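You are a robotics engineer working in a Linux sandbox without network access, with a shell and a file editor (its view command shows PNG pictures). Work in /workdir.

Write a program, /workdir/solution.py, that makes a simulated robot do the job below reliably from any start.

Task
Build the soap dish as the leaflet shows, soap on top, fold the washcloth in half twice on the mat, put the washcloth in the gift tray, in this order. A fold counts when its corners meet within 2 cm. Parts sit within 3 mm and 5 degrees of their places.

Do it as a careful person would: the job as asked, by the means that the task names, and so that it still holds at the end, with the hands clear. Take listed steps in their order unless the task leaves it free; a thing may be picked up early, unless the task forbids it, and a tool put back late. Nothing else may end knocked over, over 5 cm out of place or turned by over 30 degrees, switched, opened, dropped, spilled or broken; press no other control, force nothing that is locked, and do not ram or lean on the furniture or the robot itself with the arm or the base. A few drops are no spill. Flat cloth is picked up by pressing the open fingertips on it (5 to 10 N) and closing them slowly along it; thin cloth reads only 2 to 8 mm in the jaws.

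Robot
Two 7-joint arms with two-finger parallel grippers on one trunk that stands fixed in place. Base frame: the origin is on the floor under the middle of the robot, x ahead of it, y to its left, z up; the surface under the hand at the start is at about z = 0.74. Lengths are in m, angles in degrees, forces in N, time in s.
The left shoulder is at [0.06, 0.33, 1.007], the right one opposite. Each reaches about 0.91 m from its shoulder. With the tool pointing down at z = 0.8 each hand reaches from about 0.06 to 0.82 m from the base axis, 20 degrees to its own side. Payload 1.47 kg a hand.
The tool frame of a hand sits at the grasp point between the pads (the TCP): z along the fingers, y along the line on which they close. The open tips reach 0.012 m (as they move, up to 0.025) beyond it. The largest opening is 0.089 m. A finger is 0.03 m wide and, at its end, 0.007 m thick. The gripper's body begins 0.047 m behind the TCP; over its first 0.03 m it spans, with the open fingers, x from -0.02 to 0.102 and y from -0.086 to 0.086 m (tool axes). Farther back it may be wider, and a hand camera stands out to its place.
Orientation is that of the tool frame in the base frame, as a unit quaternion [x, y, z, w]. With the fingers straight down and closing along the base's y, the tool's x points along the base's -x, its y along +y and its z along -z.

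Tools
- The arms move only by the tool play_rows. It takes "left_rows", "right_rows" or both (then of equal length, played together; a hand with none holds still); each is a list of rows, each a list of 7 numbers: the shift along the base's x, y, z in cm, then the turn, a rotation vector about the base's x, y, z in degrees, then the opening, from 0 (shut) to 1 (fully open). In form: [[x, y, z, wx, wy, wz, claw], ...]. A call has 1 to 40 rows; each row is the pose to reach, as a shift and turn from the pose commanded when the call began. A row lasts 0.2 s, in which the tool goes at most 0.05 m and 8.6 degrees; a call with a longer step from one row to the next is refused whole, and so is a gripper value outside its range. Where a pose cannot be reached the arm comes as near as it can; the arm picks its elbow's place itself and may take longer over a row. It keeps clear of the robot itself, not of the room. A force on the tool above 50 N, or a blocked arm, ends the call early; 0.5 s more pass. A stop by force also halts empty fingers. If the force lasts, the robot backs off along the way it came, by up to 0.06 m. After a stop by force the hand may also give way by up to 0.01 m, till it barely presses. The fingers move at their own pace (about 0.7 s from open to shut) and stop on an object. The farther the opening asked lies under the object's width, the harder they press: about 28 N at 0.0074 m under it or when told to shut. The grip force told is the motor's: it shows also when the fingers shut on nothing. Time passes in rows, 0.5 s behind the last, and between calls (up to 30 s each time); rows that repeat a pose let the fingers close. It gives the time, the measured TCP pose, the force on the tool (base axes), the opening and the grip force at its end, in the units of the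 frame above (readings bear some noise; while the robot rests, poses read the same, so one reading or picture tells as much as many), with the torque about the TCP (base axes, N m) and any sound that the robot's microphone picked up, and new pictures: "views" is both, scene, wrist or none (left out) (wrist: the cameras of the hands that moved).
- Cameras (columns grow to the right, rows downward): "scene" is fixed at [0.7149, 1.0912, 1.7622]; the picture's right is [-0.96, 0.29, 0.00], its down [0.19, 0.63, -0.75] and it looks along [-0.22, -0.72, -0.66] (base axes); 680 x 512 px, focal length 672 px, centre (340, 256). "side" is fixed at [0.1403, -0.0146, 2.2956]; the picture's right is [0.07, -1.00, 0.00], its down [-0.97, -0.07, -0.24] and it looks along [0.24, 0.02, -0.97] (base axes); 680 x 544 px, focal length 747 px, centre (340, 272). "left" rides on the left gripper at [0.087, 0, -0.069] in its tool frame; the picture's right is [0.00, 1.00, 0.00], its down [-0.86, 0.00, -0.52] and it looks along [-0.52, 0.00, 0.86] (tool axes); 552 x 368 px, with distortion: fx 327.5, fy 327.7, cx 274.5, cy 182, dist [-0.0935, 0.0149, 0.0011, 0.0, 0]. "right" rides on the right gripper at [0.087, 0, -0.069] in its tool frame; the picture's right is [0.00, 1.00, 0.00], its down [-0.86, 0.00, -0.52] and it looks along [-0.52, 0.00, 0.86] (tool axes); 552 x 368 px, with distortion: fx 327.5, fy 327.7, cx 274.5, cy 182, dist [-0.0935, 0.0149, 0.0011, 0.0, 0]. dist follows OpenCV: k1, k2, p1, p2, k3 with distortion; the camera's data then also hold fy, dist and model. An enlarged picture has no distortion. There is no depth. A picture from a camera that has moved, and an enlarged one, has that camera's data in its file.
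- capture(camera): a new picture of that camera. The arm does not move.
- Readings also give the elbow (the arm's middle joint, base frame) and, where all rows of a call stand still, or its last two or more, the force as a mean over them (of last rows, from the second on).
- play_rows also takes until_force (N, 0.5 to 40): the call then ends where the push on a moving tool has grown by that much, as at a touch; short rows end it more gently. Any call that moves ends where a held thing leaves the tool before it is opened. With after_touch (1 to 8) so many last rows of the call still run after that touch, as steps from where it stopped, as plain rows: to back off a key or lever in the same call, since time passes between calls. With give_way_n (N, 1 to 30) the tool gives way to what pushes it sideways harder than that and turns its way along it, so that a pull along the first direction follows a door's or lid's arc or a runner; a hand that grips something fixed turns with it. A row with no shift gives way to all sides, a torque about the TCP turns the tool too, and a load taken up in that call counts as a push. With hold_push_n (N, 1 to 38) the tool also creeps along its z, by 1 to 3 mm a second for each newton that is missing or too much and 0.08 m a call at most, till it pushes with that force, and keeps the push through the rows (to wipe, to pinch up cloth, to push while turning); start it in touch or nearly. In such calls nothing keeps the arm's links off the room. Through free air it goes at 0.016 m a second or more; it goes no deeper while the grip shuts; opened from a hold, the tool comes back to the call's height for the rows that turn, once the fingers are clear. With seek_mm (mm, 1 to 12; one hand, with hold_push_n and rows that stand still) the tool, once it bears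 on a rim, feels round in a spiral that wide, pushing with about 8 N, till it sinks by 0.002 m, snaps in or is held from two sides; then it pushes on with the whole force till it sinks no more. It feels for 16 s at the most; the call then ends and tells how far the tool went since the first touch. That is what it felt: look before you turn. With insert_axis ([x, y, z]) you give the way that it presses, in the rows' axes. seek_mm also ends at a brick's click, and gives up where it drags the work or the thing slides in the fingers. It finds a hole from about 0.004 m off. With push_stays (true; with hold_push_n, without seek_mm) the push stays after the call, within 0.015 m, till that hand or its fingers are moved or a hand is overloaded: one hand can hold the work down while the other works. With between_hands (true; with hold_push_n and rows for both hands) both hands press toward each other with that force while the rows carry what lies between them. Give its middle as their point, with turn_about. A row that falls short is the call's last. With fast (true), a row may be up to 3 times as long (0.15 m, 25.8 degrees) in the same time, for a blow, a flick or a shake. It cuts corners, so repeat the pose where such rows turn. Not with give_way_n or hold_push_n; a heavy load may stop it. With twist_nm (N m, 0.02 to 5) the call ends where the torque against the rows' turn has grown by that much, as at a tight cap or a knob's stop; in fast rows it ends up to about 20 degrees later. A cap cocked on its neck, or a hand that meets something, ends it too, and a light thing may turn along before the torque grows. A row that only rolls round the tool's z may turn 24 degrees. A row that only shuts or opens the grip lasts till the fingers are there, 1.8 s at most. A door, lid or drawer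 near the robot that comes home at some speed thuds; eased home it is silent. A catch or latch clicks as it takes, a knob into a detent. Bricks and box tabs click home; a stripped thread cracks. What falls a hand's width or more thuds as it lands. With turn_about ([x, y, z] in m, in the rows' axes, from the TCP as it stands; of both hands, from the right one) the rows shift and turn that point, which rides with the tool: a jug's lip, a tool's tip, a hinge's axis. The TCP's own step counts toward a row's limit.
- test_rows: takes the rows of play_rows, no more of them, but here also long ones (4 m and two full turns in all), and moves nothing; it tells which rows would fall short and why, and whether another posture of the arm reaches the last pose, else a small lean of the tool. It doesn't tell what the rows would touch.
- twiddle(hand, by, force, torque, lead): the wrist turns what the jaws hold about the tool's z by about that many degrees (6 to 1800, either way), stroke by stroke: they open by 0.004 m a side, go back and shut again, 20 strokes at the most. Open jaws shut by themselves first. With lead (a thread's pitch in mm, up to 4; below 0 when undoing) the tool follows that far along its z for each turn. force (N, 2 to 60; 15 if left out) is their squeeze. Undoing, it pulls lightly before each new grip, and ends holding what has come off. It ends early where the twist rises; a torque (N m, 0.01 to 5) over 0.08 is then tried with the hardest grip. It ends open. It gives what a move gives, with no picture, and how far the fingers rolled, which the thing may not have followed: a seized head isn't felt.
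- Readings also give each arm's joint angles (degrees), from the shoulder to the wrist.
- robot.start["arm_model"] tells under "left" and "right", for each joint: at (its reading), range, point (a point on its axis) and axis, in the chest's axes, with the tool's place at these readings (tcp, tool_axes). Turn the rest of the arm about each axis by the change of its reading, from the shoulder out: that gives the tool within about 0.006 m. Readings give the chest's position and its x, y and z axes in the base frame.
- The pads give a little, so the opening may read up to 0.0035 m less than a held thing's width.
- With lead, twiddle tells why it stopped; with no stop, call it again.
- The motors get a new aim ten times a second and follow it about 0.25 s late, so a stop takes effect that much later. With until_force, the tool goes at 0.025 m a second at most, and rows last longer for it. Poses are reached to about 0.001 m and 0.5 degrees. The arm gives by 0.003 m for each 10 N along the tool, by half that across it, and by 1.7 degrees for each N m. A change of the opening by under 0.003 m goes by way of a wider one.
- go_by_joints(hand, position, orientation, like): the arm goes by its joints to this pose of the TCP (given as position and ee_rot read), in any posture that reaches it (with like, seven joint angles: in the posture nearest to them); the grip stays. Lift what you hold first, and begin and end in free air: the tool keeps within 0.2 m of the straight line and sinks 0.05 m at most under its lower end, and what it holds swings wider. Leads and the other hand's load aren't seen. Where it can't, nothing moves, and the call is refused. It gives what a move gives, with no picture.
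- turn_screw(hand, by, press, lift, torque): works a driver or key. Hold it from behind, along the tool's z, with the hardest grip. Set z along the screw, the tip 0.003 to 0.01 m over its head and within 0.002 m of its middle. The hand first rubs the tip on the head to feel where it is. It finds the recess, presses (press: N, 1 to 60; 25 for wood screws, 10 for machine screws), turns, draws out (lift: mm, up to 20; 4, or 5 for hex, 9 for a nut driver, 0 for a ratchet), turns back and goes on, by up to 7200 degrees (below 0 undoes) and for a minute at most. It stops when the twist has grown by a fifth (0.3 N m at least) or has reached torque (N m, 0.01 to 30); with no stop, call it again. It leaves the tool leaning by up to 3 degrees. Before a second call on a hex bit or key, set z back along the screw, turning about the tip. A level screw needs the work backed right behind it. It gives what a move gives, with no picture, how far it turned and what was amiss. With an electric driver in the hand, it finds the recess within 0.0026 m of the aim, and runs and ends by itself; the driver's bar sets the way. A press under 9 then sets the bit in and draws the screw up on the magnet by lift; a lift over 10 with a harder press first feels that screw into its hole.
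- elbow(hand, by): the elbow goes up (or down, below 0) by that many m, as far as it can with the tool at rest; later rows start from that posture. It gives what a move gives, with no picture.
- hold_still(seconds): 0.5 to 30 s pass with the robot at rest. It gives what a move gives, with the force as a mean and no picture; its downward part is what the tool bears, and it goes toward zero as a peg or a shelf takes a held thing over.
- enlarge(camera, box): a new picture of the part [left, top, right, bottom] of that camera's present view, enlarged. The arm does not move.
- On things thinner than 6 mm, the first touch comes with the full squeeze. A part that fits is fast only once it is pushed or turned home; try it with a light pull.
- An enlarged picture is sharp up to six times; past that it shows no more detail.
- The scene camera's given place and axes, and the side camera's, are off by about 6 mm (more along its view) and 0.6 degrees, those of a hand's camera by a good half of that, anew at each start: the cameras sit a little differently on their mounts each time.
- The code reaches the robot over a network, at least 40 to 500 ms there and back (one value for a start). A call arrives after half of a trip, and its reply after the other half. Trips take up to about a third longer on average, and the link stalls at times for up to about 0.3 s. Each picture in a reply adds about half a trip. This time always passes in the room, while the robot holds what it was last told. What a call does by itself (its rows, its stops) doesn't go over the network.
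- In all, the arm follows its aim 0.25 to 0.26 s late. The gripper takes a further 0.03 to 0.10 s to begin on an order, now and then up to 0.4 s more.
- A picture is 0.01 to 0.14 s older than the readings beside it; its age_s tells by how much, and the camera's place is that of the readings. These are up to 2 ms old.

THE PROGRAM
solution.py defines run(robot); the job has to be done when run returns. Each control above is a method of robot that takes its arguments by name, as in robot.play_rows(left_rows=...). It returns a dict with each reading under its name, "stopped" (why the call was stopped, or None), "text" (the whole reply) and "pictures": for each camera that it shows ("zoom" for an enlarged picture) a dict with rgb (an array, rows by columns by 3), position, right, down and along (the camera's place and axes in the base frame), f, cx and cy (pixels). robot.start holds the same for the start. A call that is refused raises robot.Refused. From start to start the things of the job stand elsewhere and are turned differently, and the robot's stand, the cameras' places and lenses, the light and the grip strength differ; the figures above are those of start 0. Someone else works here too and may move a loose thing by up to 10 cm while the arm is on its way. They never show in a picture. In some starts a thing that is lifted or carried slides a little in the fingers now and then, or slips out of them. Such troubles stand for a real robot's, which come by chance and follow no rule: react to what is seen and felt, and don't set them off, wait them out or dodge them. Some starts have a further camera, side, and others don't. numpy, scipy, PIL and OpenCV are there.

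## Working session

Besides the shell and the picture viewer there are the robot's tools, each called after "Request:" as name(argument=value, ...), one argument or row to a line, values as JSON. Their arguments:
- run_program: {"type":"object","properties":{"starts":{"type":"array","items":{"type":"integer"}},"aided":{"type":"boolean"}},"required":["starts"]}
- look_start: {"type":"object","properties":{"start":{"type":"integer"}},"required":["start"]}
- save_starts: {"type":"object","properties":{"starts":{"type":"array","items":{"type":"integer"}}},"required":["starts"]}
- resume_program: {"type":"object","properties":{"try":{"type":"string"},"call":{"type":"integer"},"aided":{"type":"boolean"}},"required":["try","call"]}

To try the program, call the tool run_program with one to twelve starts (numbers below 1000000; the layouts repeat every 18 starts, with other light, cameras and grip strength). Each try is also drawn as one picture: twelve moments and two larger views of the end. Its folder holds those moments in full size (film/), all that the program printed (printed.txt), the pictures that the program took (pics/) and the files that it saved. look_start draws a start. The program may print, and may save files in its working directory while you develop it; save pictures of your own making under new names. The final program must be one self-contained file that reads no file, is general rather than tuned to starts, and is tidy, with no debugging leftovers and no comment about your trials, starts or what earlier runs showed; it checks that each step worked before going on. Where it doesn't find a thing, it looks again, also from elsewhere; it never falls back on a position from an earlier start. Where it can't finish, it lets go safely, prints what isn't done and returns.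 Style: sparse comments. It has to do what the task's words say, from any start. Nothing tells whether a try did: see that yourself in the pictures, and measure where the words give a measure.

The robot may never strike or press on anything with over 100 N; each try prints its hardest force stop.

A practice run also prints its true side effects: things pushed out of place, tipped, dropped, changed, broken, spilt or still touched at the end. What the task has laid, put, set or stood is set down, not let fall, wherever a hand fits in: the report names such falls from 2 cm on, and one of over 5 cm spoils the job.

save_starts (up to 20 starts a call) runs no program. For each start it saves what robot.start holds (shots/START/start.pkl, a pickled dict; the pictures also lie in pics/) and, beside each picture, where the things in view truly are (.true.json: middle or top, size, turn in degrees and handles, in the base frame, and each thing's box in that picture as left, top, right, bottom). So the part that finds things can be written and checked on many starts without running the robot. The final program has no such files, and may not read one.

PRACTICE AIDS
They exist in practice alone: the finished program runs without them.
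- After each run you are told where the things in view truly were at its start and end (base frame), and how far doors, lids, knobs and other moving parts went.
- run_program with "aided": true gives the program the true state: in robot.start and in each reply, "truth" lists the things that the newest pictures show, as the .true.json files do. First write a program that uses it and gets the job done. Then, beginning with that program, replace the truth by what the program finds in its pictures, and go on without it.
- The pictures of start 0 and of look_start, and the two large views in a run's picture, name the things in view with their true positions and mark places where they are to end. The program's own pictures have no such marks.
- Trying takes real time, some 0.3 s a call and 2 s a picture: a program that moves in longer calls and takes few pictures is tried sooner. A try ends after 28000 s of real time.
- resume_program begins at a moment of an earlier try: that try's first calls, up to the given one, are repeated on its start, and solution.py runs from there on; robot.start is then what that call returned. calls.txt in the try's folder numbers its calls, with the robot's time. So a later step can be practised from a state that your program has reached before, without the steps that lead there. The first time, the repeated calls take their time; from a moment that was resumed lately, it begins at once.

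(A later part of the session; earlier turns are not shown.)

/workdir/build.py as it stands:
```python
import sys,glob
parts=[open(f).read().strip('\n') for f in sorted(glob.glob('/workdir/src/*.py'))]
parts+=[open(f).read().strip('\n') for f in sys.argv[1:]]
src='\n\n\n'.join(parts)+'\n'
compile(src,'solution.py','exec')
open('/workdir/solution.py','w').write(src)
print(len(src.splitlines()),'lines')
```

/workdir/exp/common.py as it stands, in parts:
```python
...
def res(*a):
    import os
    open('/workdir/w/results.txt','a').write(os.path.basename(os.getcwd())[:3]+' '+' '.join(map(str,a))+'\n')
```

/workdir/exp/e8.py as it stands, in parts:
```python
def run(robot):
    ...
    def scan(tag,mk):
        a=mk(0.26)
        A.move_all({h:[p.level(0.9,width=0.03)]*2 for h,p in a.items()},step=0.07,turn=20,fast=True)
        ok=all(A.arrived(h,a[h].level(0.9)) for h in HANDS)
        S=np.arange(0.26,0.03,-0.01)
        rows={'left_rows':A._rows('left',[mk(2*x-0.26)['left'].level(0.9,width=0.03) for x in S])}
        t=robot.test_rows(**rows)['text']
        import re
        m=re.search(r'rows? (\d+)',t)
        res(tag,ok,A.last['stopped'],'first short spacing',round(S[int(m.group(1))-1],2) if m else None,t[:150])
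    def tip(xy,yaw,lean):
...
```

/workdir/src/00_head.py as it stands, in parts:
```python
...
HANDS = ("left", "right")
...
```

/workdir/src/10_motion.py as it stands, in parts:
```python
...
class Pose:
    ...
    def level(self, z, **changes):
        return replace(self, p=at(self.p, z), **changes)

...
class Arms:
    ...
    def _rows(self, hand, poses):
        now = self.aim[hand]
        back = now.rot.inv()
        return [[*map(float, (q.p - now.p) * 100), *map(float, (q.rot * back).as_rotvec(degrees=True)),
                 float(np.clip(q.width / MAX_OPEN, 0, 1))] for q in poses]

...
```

Request:
run_program(
  starts=[0],
)

```text
start 0: the program ran to its end; ended at 29 s after 38 calls; force stops 0; side effects: none; picture: runs/013_start0/film.png
truly, at the start (base frame, m): slat middle [0.403, 0.363, 0.748], turned 105.0 degrees; slat middle [0.499, 0.493, 0.748], turned -110.0 degrees; slat middle [0.47, 0.079, 0.75], turned -99.0 degrees; slat middle [0.611, -0.007, 0.75], turned 156.0 degrees; slat middle [0.536, -0.074, 0.75], turned 140.0 degrees; slat middle [0.431, 0.251, 0.748], turned -61.0 degrees; orange soap middle [0.611, -0.426, 0.757], turned 67.0 degrees; washcloth middle [0.668, 0.293, 0.759], its own corners [[0.671, 0.287, 0.743], [0.7, 0.17, 0.743], [0.569, 0.339, 0.743], [0.737, 0.418, 0.744]], 34% lying open; mat top [0.562, -0.04, 0.742], turned 90.0 degrees; gift tray inside top [0.611, -0.426, 0.744], turned -105.0 degrees; soap dish middle [0.452, -0.382, 0.752], turned 75.0 degrees; gift tray middle [0.549, -0.409, 0.752], turned 75.0 degrees
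truly, at the end (base frame, m): slat middle [0.403, 0.363, 0.748], turned 105.0 degrees; slat middle [0.499, 0.493, 0.748], turned -110.0 degrees; slat middle [0.47, 0.079, 0.75], turned -99.0 degrees; slat middle [0.611, -0.007, 0.75], turned 156.0 degrees; slat middle [0.536, -0.074, 0.75], turned 140.0 degrees; slat middle [0.431, 0.251, 0.748], turned -61.0 degrees; orange soap middle [0.611, -0.426, 0.757], turned 67.0 degrees; washcloth middle [0.668, 0.293, 0.759], its own corners [[0.671, 0.287, 0.743], [0.7, 0.17, 0.743], [0.569, 0.339, 0.743], [0.737, 0.418, 0.744]], 34% lying open; mat top [0.562, -0.04, 0.742], turned 90.0 degrees; gift tray inside top [0.611, -0.426, 0.744], turned -105.0 degrees; leaflet middle [0.878, 0.007, 0.873], turned -92.0 degrees; soap dish middle [0.452, -0.382, 0.752], turned 75.0 degrees; gift tray middle [0.549, -0.409, 0.752], turned 75.0 degrees
```

```bash
cd /workdir; cut -c1-230 w/results.txt
```

```text
013 skew 0 close-across cam out lean 0 True first short spacing None every row is in reach
013 skew 0 close-across cam out lean 12 True first short spacing None every row is in reach
013 skew 0 close-across cam out lean 24 True first short spacing None every row is in reach
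013 skew 0 close-along cam far lean 0 True first short spacing 0.08 left hand would fall short: row 19 (row 19: the arm would meet the other arm; short by 0.005 m and 0.0 degrees; another posture of the arm reaches the
013 skew 0 close-along cam far lean 12 True first short spacing None every row is in reach
013 skew 0 close-along cam far lean 24 True first short spacing None every row is in reach
013 skew 0 diag lean 0 True first short spacing None every row is in reach
013 skew 0 diag lean 12 True first short spacing None every row is in reach
013 skew 0 diag lean 24 True first short spacing None every row is in reach
013 skew 30 close-across cam out lean 12 True first short spacing None every row is in reach
013 skew 30 close-across cam out lean 24 True first short spacing None every row is in reach
013 skew 30 close-along cam far lean 12 True first short spacing None every row is in reach
013 skew 30 close-along cam far lean 24 True first short spacing None every row is in reach
013 skew 30 diag lean 12 True first short spacing None every row is in reach
013 skew 30 diag lean 24 True first short spacing None every row is in reach
013 inline 180 90 0 25 False first short spacing None every row is in reach
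013 inline 270 90 0 30 False first short spacing None every row is in reach
013 inline 180 90 0 35 False first short spacing None every row is in reach
013 inline 270 90 10 30 False first short spacing 0.26 left hand would fall short: row 1, 2, 3, 4, 5, 6, 7, 8, 9 (row 1: the arm is stretched; short by 0.07 m and 68.0 degrees; another posture of the arm r
```

```bash
cd /workdir
python3 - <<'E'
s=open('/workdir/exp/e8.py').read()
s=s.replace("""        rows={h+'_rows':A._rows(h,[replace(mk(x)[h],width=0.03) for x in S]) for h in HANDS}
""","""        rows={'left_rows':A._rows('left',[mk(2*x-0.26)['left'].level(0.9,width=0.03) for x in S])}
""").replace("{h:[p.level(0.9)] for h,p in a.items()}","{h:[p.level(0.9,width=0.03)]*2 for h,p in a.items()}").replace("res(tag,ok,","res(tag,ok,A.last['stopped'],")
open('/workdir/exp/e8.py','w').write(s)
E
: > w/results.txt; python3 build.py exp/common.py exp/e8.py
```

```text
419 lines
```

Request:
run_program(
  starts=[0],
  aided=true,
)

```text
start 0: the program ran to its end; ended at 26 s after 38 calls; force stops 0; side effects: none; picture: runs/014_start0/film.png
truly, at the start (base frame, m): slat middle [0.403, 0.363, 0.748], turned 105.0 degrees; slat middle [0.499, 0.493, 0.748], turned -110.0 degrees; slat middle [0.47, 0.079, 0.75], turned -99.0 degrees; slat middle [0.611, -0.007, 0.75], turned 156.0 degrees; slat middle [0.536, -0.074, 0.75], turned 140.0 degrees; slat middle [0.431, 0.251, 0.748], turned -61.0 degrees; orange soap middle [0.611, -0.426, 0.757], turned 67.0 degrees; washcloth middle [0.668, 0.293, 0.759], its own corners [[0.671, 0.287, 0.743], [0.7, 0.17, 0.743], [0.569, 0.339, 0.743], [0.737, 0.418, 0.744]], 34% lying open; mat top [0.562, -0.04, 0.742], turned 90.0 degrees; gift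 tray inside top [0.611, -0.426, 0.744], turned -105.0 degrees; soap dish middle [0.452, -0.382, 0.752], turned 75.0 degrees; gift tray middle [0.549, -0.409, 0.752], turned 75.0 degrees
truly, at the end (base frame, m): slat middle [0.403, 0.363, 0.748], turned 105.0 degrees; slat middle [0.499, 0.493, 0.748], turned -110.0 degrees; slat middle [0.47, 0.079, 0.75], turned -99.0 degrees; slat middle [0.611, -0.007, 0.75], turned 156.0 degrees; slat middle [0.536, -0.074, 0.75], turned 140.0 degrees; slat middle [0.431, 0.251, 0.748], turned -61.0 degrees; orange soap middle [0.611, -0.426, 0.757], turned 67.0 degrees; washcloth middle [0.668, 0.293, 0.759], its own corners [[0.671, 0.287, 0.743], [0.7, 0.17, 0.743], [0.569, 0.339, 0.743], [0.737, 0.418, 0.744]], 34% lying open; mat top [0.562, -0.04, 0.742], turned 90.0 degrees; gift tray inside top [0.611, -0.426, 0.744], turned -105.0 degrees; leaflet middle [0.878, 0.007, 0.873], turned -92.0 degrees; soap dish middle [0.452, -0.382, 0.752], turned 75.0 degrees; gift tray middle [0.549, -0.409, 0.752], turned 75.0 degrees
```

```bash
cd /workdir; sed 's/left hand would fall short: row[ 0-9,]*//' w/results.txt | cut -c1-200
```

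```text
014 skew 0 close-across cam out lean 0 True None first short spacing 0.07 (row 20: the arm would meet the other arm; short by 0.008 m and 0.0 degrees; no clear posture reaches t
014 skew 0 close-across cam out lean 12 True None first short spacing None every row is in reach
014 skew 0 close-across cam out lean 24 True None first short spacing None every row is in reach
014 skew 0 close-along cam far lean 0 True None first short spacing 0.08 (row 19: the arm would meet the other arm; short by 0.007 m and 0.0 degrees; no clear posture reach
014 skew 0 close-along cam far lean 12 True None first short spacing None every row is in reach
014 skew 0 close-along cam far lean 24 True None first short spacing None every row is in reach
014 skew 0 diag lean 0 True None first short spacing 0.07 (row 20: the arm would meet the other arm; short by 0.01 m and 0.0 degrees; no clear posture reaches th
014 skew 0 diag lean 12 True None first short spacing None every row is in reach
014 skew 0 diag lean 24 True None first short spacing None every row is in reach
014 skew 30 close-across cam out lean 12 True None first short spacing None every row is in reach
014 skew 30 close-across cam out lean 24 True None first short spacing None every row is in reach
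014 skew 30 close-along cam far lean 12 True None first short spacing None every row is in reach
014 skew 30 close-along cam far lean 24 True None first short spacing None every row is in reach
014 skew 30 diag lean 12 True None first short spacing None every row is in reach
014 skew 30 diag lean 24 True None first short spacing None every row is in reach
014 inline 180 90 0 25 False None first short spacing 0.26 (row 1: the arm is stretched; short by 0.014 m and 3.0 degrees; another posture of the arm reaches the last pose)
014 inline 270 90 0 30 False None first short spacing 0.26 (row 1: the arm is stretched; short by 0.009 m and 36.0 degrees; another posture of the arm reaches the last pose)
014 inline 180 90 0 35 False None first short spacing 0.26 (row 1: the arm is stretched; short by 0.011 m and 16.0 degrees; another posture of the arm reaches the last pose
014 inline 270 90 10 30 False None first short spacing 0.26 (row 1: the arm is stretched; short by 0.016 m and 67.0 degrees; another posture of the arm reache
```

```bash
cd /workdir && ls && ls src exp w runs
```

```text
build.py
exp
pics
runs
shots
solution.py
src
start0
w
exp:
common.py
e1.py
e2.py
e3.py
e4.py
e5.py
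e6.py
e7.py
e8.py

runs:
002_start0
003_start0
004_start0
005_start0
006_start0
007_start0
008_start0
009_start0
010_start0
011_start0
012_start0
013_start0
014_start0

src:
00_head.py
10_motion.py
20_camera.py

w:
a.png
b.png
lib.py
mont.py
queue.txt
rect.py
results.txt
show.sh
summ.py
t1.py
t2.py
```

```bash
cd /workdir && cat src/00_head.py src/10_motion.py src/20_camera.py
```

```text
"""Builds the slatted soap dish, folds the washcloth twice on the mat and lays it in the gift tray."""
import itertools
import math
from dataclasses import dataclass, replace

import cv2
import numpy as np
from scipy import ndimage, optimize
from scipy.spatial.transform import Rotation

HANDS = ("left", "right")
SIDE = {"left": 1, "right": -1}
SHOULDER = {"left": np.array([0.06, 0.33, 1.007]), "right": np.array([0.06, -0.33, 1.007])}
MAX_OPEN = 0.089
TOOL_DOWN = Rotation.from_quat([0, 1, 0, 0])
UP = np.array([0.0, 0.0, 1.0])


class Failed(Exception):
    pass


def unit(v):
    v = np.asarray(v, float)
    return v / (np.linalg.norm(v) + 1e-12)


def dist(a, b):
    return float(np.linalg.norm(np.asarray(a)[:2] - np.asarray(b)[:2]))


def heading(deg):
    return np.array([math.cos(math.radians(deg)), math.sin(math.radians(deg))])


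def bearing(v):
    return math.degrees(math.atan2(v[1], v[0]))


def wrap(deg, period=360):
    return (deg + period / 2) % period - period / 2


def perp(v):
    return np.array([-v[1], v[0]])


def at(xy, z):
    return np.array([xy[0], xy[1], z], float)
# ---------------------------------------------------------------- motion

def tip_length(width):
    """How far the fingertips reach beyond the TCP at this opening."""
    return math.sqrt(0.055 ** 2 - (width / 2 - 0.0082) ** 2) - 0.030


@dataclass
class Pose:
    """A TCP pose. At yaw 0 the camera is on the robot's side; lean tips the fingers that way, in degrees."""
    p: np.ndarray
    yaw: float
    lean: tuple = (0.0, 0.0)
    width: float = None

    @property
    def rot(self):
        swing = Rotation.from_rotvec([self.lean[1], -self.lean[0], 0], degrees=True)
        return swing * Rotation.from_euler("z", self.yaw, degrees=True) * TOOL_DOWN

    @property
    def axes(self):
        return self.rot.as_matrix()

    def shifted(self, d, **changes):
        return replace(self, p=self.p + np.asarray(d, float), **changes)

    def raised(self, dz, **changes):
        return self.shifted(UP * dz, **changes)

    def level(self, z, **changes):
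        return replace(self, p=at(self.p, z), **changes)

    @staticmethod
    def of(p, rot):
        z = rot.apply(UP)
        lean = unit(z[:2]) * math.degrees(math.acos(np.clip(-z[2], -1, 1)))
        swing = Rotation.from_rotvec([lean[1], -lean[0], 0], degrees=True)
        return Pose(np.array(p, float), bearing(-(swing.inv() * rot).apply([1, 0, 0])), tuple(lean))


def azimuth(hand, p):
    return bearing(np.asarray(p)[:2] - SHOULDER[hand][:2])


def wrist_turn(hand, pose):
    """0 to 360; the last joint's stops lie near both ends."""
    return (pose.yaw - azimuth(hand, pose.p)) % 360


def stretch(hand, pose):
    """Distance from shoulder to wrist; the arm is straight at 0.649."""
    z = pose.axes[:, 2]
    flange = pose.p - 0.247 * z - SHOULDER[hand]
    return float(np.linalg.norm(flange - 0.076 * unit(flange - z * (flange @ z))))


def within_reach(hand, pose, toward=None, most=40):
    """The pose leaned outward (or along toward) just enough to be reached, with its fingertips in place."""
    out = unit(pose.p[:2] - SHOULDER[hand][:2])
    if toward is not None:
        out = unit(toward) * np.sign(np.dot(toward, out))
    tip = pose.p + 0.025 * pose.axes[:, 2]
    for angle in range(0, most + 1, 2):
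        leaned = replace(pose, lean=tuple(np.add(pose.lean, out * angle)))
        leaned.p = tip - 0.025 * leaned.axes[:, 2]
        if stretch(hand, leaned) < 0.634:
            return leaned
    return None


class Arms:
    def __init__(self, robot):
        self.robot = robot
        self.last = robot.start
        self.width = {h: min(self.opening(h), MAX_OPEN) for h in HANDS}
        self.aim = {h: self.pose(h) for h in HANDS}

    def call(self, name, **args):
        reply = getattr(self.robot, name)(**args)
        if "left_position" in reply:
            self.last = reply
        return reply

    def pose(self, hand):
        pose = Pose.of(self.last[hand + "_position"], Rotation.from_quat(self.last[hand + "_ee_rot"]))
        return replace(pose, width=self.width[hand])

    def opening(self, hand):
        return self.last[hand + "_grip_width"]

    def force(self, hand):
        return np.array(self.last.get(hand + "_mean force", self.last[hand + "_force"]))

    def _unwound(self, hand, poses):
        """The present aim and the given poses, with yaws that do not turn over the last joint's stops."""
        now = replace(self.aim[hand], width=self.width[hand])
        turn = 180 + SIDE[hand] * self.last[hand + "_joint angles"][6]
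        offset = wrap(turn - wrist_turn(hand, now))
        path = [replace(now, yaw=turn - offset + azimuth(hand, now.p))]
        for pose in poses:
            step = wrap(pose.yaw - path[-1].yaw)
            turn = path[-1].yaw + step - azimuth(hand, pose.p) + offset
            if abs(step) > 25 and not 8 < turn < 352:
                step -= 360 * np.sign(turn - 180)
            path.append(replace(pose, yaw=path[-1].yaw + step,
                                width=path[-1].width if pose.width is None else pose.width))
        return path

    def _steps(self, paths, step, turn):
        """Cuts the paths into rows; hands that move together pass their waypoints together."""
        paths = {h: self._unwound(h, poses) for h, poses in paths.items()}
        out = {h: [] for h in paths}
        for i in range(1, len(next(iter(paths.values())))):
            n = 1
            for path in paths.values():
                a, b = path[i - 1], path[i]
                angle = abs(b.yaw - a.yaw) + dist(a.lean, b.lean)
                n = max(n, math.ceil(np.linalg.norm(b.p - a.p) / step), math.ceil(angle / turn))
            for h, path in paths.items():
                a, b = path[i - 1], path[i]
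                for t in np.arange(1, n + 1) / n:
                    out[h].append(Pose(a.p + t * (b.p - a.p), a.yaw + t * (b.yaw - a.yaw),
                                       tuple(np.add(a.lean, t * np.subtract(b.lean, a.lean))),
                                       a.width + t * (b.width - a.width)))
        return out

    def _rows(self, hand, poses):
        now = self.aim[hand]
        back = now.rot.inv()
        return [[*map(float, (q.p - now.p) * 100), *map(float, (q.rot * back).as_rotvec(degrees=True)),
                 float(np.clip(q.width / MAX_OPEN, 0, 1))] for q in poses]

    def play(self, steps, **options):
        count = len(next(iter(steps.values())))
        for part in np.array_split(np.arange(count), math.ceil(count / 40)):
            rows = {h + "_rows": self._rows(h, [poses[i] for i in part]) for h, poses in steps.items()}
            reply = self.call("play_rows", **rows, **options)
            for h, poses in steps.items():
                self.aim[h] = poses[part[-1]]
                self.width[h] = self.aim[h].width
                if reply["stopped"] or "hold_push_n" in options or not self.arrived(h):
                    self.aim[h] = self.pose(h)
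            if reply["stopped"]:
                break
        return reply

    def arrived(self, hand, goal=None):
        now, goal = self.pose(hand), goal or self.aim[hand]
        return np.linalg.norm(now.p - goal.p) < 0.007 and (now.rot * goal.rot.inv()).magnitude() < 0.05

    def move(self, hand, *poses, **options):
        return self.move_all({hand: poses}, **options)

    def move_all(self, paths, step=0.04, turn=7.5, **options):
        return self.play(self._steps(paths, step, turn), **options)

    def can_follow(self, paths):
        steps = self._steps(paths, 0.15, 45)
        text = self.call("test_rows", **{h + "_rows": self._rows(h, q) for h, q in steps.items()})["text"]
        return "fall short" not in text

    def grip(self, widths, rows=1, **options):
        return self.move_all({h: [replace(self.aim[h], width=w)] * rows for h, w in widths.items()}, **options)

    def settle(self, hand, goal, within=0.0004, tries=4):
        """Takes out the arm's play by small steps."""
        for _ in range(tries):
            now, aim = self.pose(hand), self.aim[hand]
            turn = goal.rot * now.rot.inv()
            if np.linalg.norm((goal.p - now.p) * [1, 1, 0.4]) < within and turn.magnitude() < within * 15:
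                break
            self.move(hand, Pose.of(aim.p + 0.85 * (goal.p - now.p), turn * aim.rot))
# ---------------------------------------------------------------- pictures

CAMERA_AT = np.array([0.087, 0.0, -0.069])
CAMERA_TILT = 31.2


class View:
    """A picture with its camera; mount is the correction (shift, turn) to the camera's stated place."""

    def __init__(self, picture, mount=np.zeros(6), width=None):
        self.rgb = np.ascontiguousarray(picture["rgb"])
        self.stated = np.array(picture["position"], float), Rotation.from_matrix(
            np.array([picture["right"], picture["down"], picture["along"]], float).T).as_matrix()
        self.k = np.array([[picture["f"], 0, picture["cx"]], [0, picture.get("fy", picture["f"]), picture["cy"]], [0, 0, 1]])
        self.dist = np.array(picture.get("dist", np.zeros(5)), float)
        self.remount(mount)
        self.clear = np.ones(self.rgb.shape[:2], np.uint8)
        if width is not None:
            self._mask_fingers(width)

    def remount(self, mount):
        origin, axes = self.stated
        self.origin = origin + axes @ mount[:3]
        self.axes = axes @ Rotation.from_rotvec(mount[3:]).as_matrix()

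    def _mask_fingers(self, width):
        turn = Rotation.from_euler("y", -CAMERA_TILT, degrees=True).apply([[0, 1, 0], [-1, 0, 0], [0, 0, 1]])
        for side in (-1, 1):
            for near, far, thick in ((tip_length(width) + 0.002, -0.018, 0.012), (-0.018, -0.04, 0.03)):
                box = np.array(list(itertools.product((-0.018, 0.018), side * (width / 2 + np.array([-0.003, thick])), (near, far))))
                px = self._pixels((box - CAMERA_AT) @ turn.T)
                cv2.fillConvexPoly(self.clear, cv2.convexHull(px.astype(np.int32)), 0)

    def _pixels(self, q):
        depth = np.maximum(q[..., 2], 1e-3)
        x, y = np.clip(q[..., 0] / depth, -2, 2), np.clip(q[..., 1] / depth, -2, 2)
        k1, k2, p1, p2, k3 = self.dist
        r = x * x + y * y
        s = 1 + r * (k1 + r * (k2 + r * k3))
        u = x * s + 2 * p1 * x * y + p2 * (r + 2 * x * x)
        v = y * s + p1 * (r + 2 * y * y) + 2 * p2 * x * y
        return np.stack([self.k[0, 0] * u + self.k[0, 2], self.k[1, 1] * v + self.k[1, 2]], -1) - 0.5

    def project(self, points):
        return self._pixels((np.asarray(points, float) - self.origin) @ self.axes)

    def on_plane(self, pixels, z):
        flat = cv2.undistortPoints(np.reshape(pixels, (-1, 1, 2)) + 0.5, self.k, self.dist)[:, 0]
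        rays = np.c_[flat, np.ones(len(flat))] @ self.axes.T
        return self.origin + rays * ((z - self.origin[2]) / rays[:, 2:])

    def sample(self, image, pixels):
        px = np.asarray(pixels, np.float32)
        return cv2.remap(image, px[..., 0], px[..., 1], cv2.INTER_LINEAR, borderValue=0)

    def sees(self, points, margin=3):
        u, v = np.moveaxis(np.rint(self.project(points)).astype(int), -1, 0)
        rows, cols = self.clear.shape
        inside = (u >= margin) & (u < cols - margin) & (v >= margin) & (v < rows - margin)
        return inside & (self.clear[np.clip(v, 0, rows - 1), np.clip(u, 0, cols - 1)] > 0)


class Plan:
    """A view drawn on a level plane; columns run along x, rows along y."""

    def __init__(self, view, centre, half, z, cell=0.001):
        self.view, self.cell, self.z = view, cell, z
        half = np.broadcast_to(half, 2)
        self.corner = np.asarray(centre)[:2] - half
        x, y = np.meshgrid(*(self.corner[i] + cell * np.arange(int(2 * half[i] / cell)) for i in range(2)))
        self.points = np.stack([x, y, np.full_like(x, z)], -1)
        self.pixels = view.project(self.points)
        self.seen = view.sees(self.points)
        self.rgb = view.sample(view.rgb, self.pixels)

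    def xy(self, cells):
        return self.corner + np.asarray(cells, float) * self.cell

    def cells(self, xy):
        return (np.asarray(xy)[..., :2] - self.corner) / self.cell


def white_of(view):
    """The colour of the table top, the brightest large grey in the picture."""
    rgb = cv2.blur(view.rgb, (5, 5)).astype(np.float32) + 2
    a, b, _ = tones(rgb, np.ones(3))
    pale = rgb[(view.clear > 0) & (np.abs(a) < 0.15) & (np.abs(b - 0.05) < 0.2) & (rgb.max(-1) < 254)]
    return np.median(pale[pale[:, 1] >= np.percentile(pale[:, 1], 75)], 0)


def tones(rgb, white):
    """Logs of red over green, green over blue, and green, against the table's."""
    log = np.log((rgb.astype(np.float32) + 2) / np.float32(white))
    return log[..., 0] - log[..., 1], log[..., 1] - log[..., 2], log[..., 1]


def viewing_pose(hand, target, height, turn=180):
    """A pose whose camera looks down on the target, as steeply as the arm's reach allows."""
    az = azimuth(hand, target)
    for back in np.arange(0, 0.4, 0.02):
        eye = at(np.asarray(target)[:2] - back * heading(az), target[2] + height)
        sight = unit(target - eye)
        up = at(-heading(az + turn), 0)
        up = unit(up - sight * (up @ sight))
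        axes = Rotation.from_matrix(np.array([up, np.cross(sight, up), sight]).T) * Rotation.from_euler(
            "y", CAMERA_TILT - 8, degrees=True)
        pose = Pose.of(eye - axes.apply(CAMERA_AT), axes)
        if stretch(hand, pose) < 0.62:
            break
    return pose
```

```bash
cd /workdir && cat exp/common.py exp/e5.py exp/e7.py; cat build.py w/show.sh w/lib.py
```

```text
import time, pickle, json
T0=time.time()
def truth(r,name): return [t for t in r['truth'] if t['name']==name]
def st(A,h,tag=''):
    p=A.pose(h); l=A.last
    print(f"[{time.time()-T0:5.0f}s t={l['time_s']}] {tag} {h} p={np.round(p.p,4)} yaw={p.yaw:.1f} lean={np.round(p.lean,1)} w={A.opening(h)} F={l[h+'_force']} q={l[h+'_joint angles']} stop={l['stopped']}")
def best_yaw(h,p,yaw,period=180):
    c=[yaw+k*period for k in range(360//period)]
    return min(c,key=lambda y:abs(wrist_turn(h,Pose(p,y))-180))
def cl(r,tag=''):
    t=truth(r,'washcloth')
    if not t: print(tag,'cloth not in view'); return
    t=t[0]; c=np.array(t['own_corners'])
    print(tag,'cloth',t['own_corners'],'open',t['lies_open'],'top',t['top_z'],'d01 d23 d02 d13 d03 d12',[round(float(np.linalg.norm(c[i]-c[j])),3) for i,j in((0,1),(2,3),(0,2),(1,3),(0,3),(1,2))])
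    return c
def zoom_at(A,cam,p,half):
    c=A.cams[cam]; d=np.asarray(p)-c['position']; z=d@c['along']
    u=c['cx']+c['f']*(d@c['right'])/z; v=c['cy']+c['f']*(d@c['down'])/z; h=c['f']*half/z
    H,W=c['shape']
    return A.robot.enlarge(camera=cam,box=[int(max(0,u-h*1.25)),int(max(0,v-h)),int(min(W,u+h*1.25)),int(min(H,v+h))])
def fixed_cams(A,start):
    d=pickle.load(open(f'/workdir/shots/{start%18}/start.pkl','rb'))
    A.cams={k:dict(v,shape=v['rgb'].shape[:2]) for k,v in d['pictures'].items()}
def look(A,h,target,height=0.45,turn=180,zoom=None):
    P=replace(viewing_pose(h,at(target,0.743),height,turn),width=MAX_OPEN)
    now=A.aim[h]
    r=A.move(h,*([now.level(0.87)] if now.p[2]<0.86 else []),P,P,step=0.07,turn=20,fast=True,views='wrist')
    return r,View(r['pictures'][h],width=MAX_OPEN)
def park(A,h):
    now=A.aim[h]
    A.move(h,*([now.level(0.87)] if now.p[2]<0.86 else []),Pose(np.array([.36,SIDE[h]*.5,1.0]),180+SIDE[h]*30),step=0.07,turn=20,fast=True)
def inward(view,c,r=0.025):
    pl=Plan(view,c,0.06,0.744); a,b,l=tones(cv2.blur(pl.rgb,(3,3)),[210,200,188])
    m=(a<-0.12)&pl.seen&(np.linalg.norm(pl.points[...,:2]-c[:2],axis=-1)<r)
    if m.sum()<20: return None
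    return unit(pl.points[m][:,:2].mean(0)-c[:2])
def pinch(A,spots,width=0.04,force=7,z=0.742,n=4):
    P={h:within_reach(h,Pose(at(c,z+0.025+0.006),yaw,width=width),toward=heading(yaw)) for h,(c,yaw) in spots.items()}
    A.move_all({h:[A.aim[h].level(max(0.85,A.aim[h].p[2])),p.level(0.85),p.level(0.85)] for h,p in P.items()},step=0.07,turn=20,fast=True)
    A.move_all({h:[p.raised(0.02),p] for h,p in P.items()},step=0.025)
    for h in P:
        A.move(h,P[h].raised(-0.012),step=0.004,until_force=5); st(A,h,'touch')
    A.move_all({h:[replace(A.aim[h],width=width*(1-(i+1)/n)) for i in range(n)] for h in P},hold_push_n=force)
    for h in P: st(A,h,'pinched')
_log=open('log.txt','a')
def print(*a):
    _log.write(' '.join(map(str,a))+'\n'); _log.flush()
def spread(c):
    return f"xy {max(dist(a,b) for a in c for b in c)*1000:.0f} 3d {max(np.linalg.norm(a-b) for a in c for b in c)*1000:.0f} rel {np.round((c-c.mean(0))*1000).astype(int).tolist()}"
def variant():
    L=open('/workdir/w/queue.txt').read().strip().split('\n'); open('/workdir/w/queue.txt','w').write('\n'.join(L[1:]))
    res('==',L[0]); return eval(L[0])
def res(*a):
    import os
    open('/workdir/w/results.txt','a').write(os.path.basename(os.getcwd())[:3]+' '+' '.join(map(str,a))+'\n')
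def sweep(A,ends,d,drop,run=0.08,extra=0.01,zend=0.775,lean=0):
    """ends: hand -> final xy; d: direction of travel; drop: hanging length"""
    z0=0.742+0.022+drop
    prof=[(-(drop-0.03)-run-extra,z0+0.012),(-(drop-0.03)-extra,z0-0.03),(-extra,zend+0.005),(0,zend)]
    W={h:[Pose(at(e+d*s,z),A.aim[h].yaw,tuple(-d*lean*(k>=2))) for k,(s,z) in enumerate(prof)] for h,e in ends.items()}
    r=A.move_all({h:[A.aim[h].level(z0+0.012),w[0],w[0],w[0]] for h,w in W.items()},step=0.02,views='both'); cl(r,'hang')
    r=A.move_all({h:w[1:] for h,w in W.items()},step=0.015,views='wrist'); cl(r,'laid')
    A.grip({h:0.03 for h in ends})
    r=A.move_all({h:[A.aim[h].raised(0.06)] for h in ends},views='wrist'); return cl(r,'rel')
def run(robot):
    A=Arms(robot); s=robot.start
    c=cl(s)
    pl=np.array([0.551,0.075]); pr=np.array([0.542,-0.162])
    pinch(A,{'left':(pl,270),'right':(pr,90)})
    c=sweep(A,{'left':np.array([0.60,0.08]),'right':np.array([0.60,-0.16])},np.array([1.,0]),0.14)
    park(A,'right')
    r,v=look(A,'left',[.53,-.04],0.35); c=cl(r)
    p=c[:,:2].mean(0)+np.array([0.065,0])
    pinch(A,{'left':(p,180)},width=0.05)
    c=sweep(A,{'left':np.array([p[0],-0.12])},np.array([0,-1.]),0.14)
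    r,v=look(A,'left',[.53,-.04],0.3); c=cl(r)
def run(robot):
    V=variant()
    A=Arms(robot); s=robot.start
    c=cl(s); h='left'
    W=V.get('w',0.04); d=np.array([0,-1.]); asym=V.get('asym',0)
    p=np.array([0.46+V.get('x',0.065),c[:,1].mean()+V.get('dy',0)])
    P=Pose(at(p,0.785),180,(0,0),W)
    A.move(h,P.level(0.85),P.level(0.85),step=0.07,turn=20,fast=True); A.move(h,P,step=0.025)
    A.move(h,P.raised(-0.03),step=0.004,until_force=min(5,V.get('f',7)))
    a=A.aim[h]; n=V.get('n',4)
    r=A.move(h,*[a.shifted(at(d*asym*(W-0.011)/2*min(1,(i+1)/n*W/(W-0.011)),0),width=W*(1-(i+1)/n)) for i in range(n)],hold_push_n=V.get('f',7),views='wrist')
    res('pinched',A.opening(h),spread(cl(r)))
    drop=0.15;run=0.08;extra=0.01;zend=0.778; e=np.array([p[0],-0.12]); lean=V.get('lean',0)
    z0=0.742+0.022+drop
    prof=[(-(drop-0.03)-run-extra,z0+0.012),(-(drop-0.03)-extra,z0-0.03),(-extra,zend+0.005),(0,zend)]
    w=[Pose(at(e+d*s,z),180,tuple(-d*lean*(k>=2))) for k,(s,z) in enumerate(prof)]
    r=A.move(h,A.aim[h].level(z0+0.012),w[0],w[0],w[0],step=0.02,views='wrist'); res('hang',spread(cl(r)))
    r=A.move(h,*w[1:],step=0.015,views='wrist'); res('laid',spread(cl(r)))
    A.grip({h:0.035})
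    r,v=look(A,'left',[.53,-.04],0.25); res('end',spread(cl(r)))
import sys,glob
parts=[open(f).read().strip('\n') for f in sorted(glob.glob('/workdir/src/*.py'))]
parts+=[open(f).read().strip('\n') for f in sys.argv[1:]]
src='\n\n\n'.join(parts)+'\n'
compile(src,'solution.py','exec')
open('/workdir/solution.py','w').write(src)
print(len(src.splitlines()),'lines')
#!/bin/bash
# show.sh run cols width glob...
r=$(ls -d /workdir/runs/$1_*); c=$2; w=$3; shift 3
cd $r/pics; f=$(for g in "$@"; do ls $g; done | grep -v ^000_ | sort); python3 /workdir/w/mont.py /workdir/w/a.png $c $w $f
import glob,json,pickle,sys,os
for f in sorted(glob.glob('/workdir/src/*.py')): exec(compile(open(f).read(),f,'exec'))
sys.path.insert(0,'/workdir/w')
from mont import mont
def load(png):
    d=json.load(open(png[:-4]+'.json')); d['rgb']=cv2.imread(png)[...,::-1].copy(); return d
def things(s):
    th={}
    for f in sorted(glob.glob(f'/workdir/shots/{s}/pics/*.true.json')):
        for t in json.load(open(f))['things']:
            t=dict(t); t.pop('box',None); th[json.dumps(t)]=t
    out={}
    for t in th.values(): out.setdefault(t['name'],[]).append(t)
    return out
def start(s): return pickle.load(open(f'/workdir/shots/{s}/start.pkl','rb'))
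def bgr(a): return np.ascontiguousarray(a[...,::-1])
```

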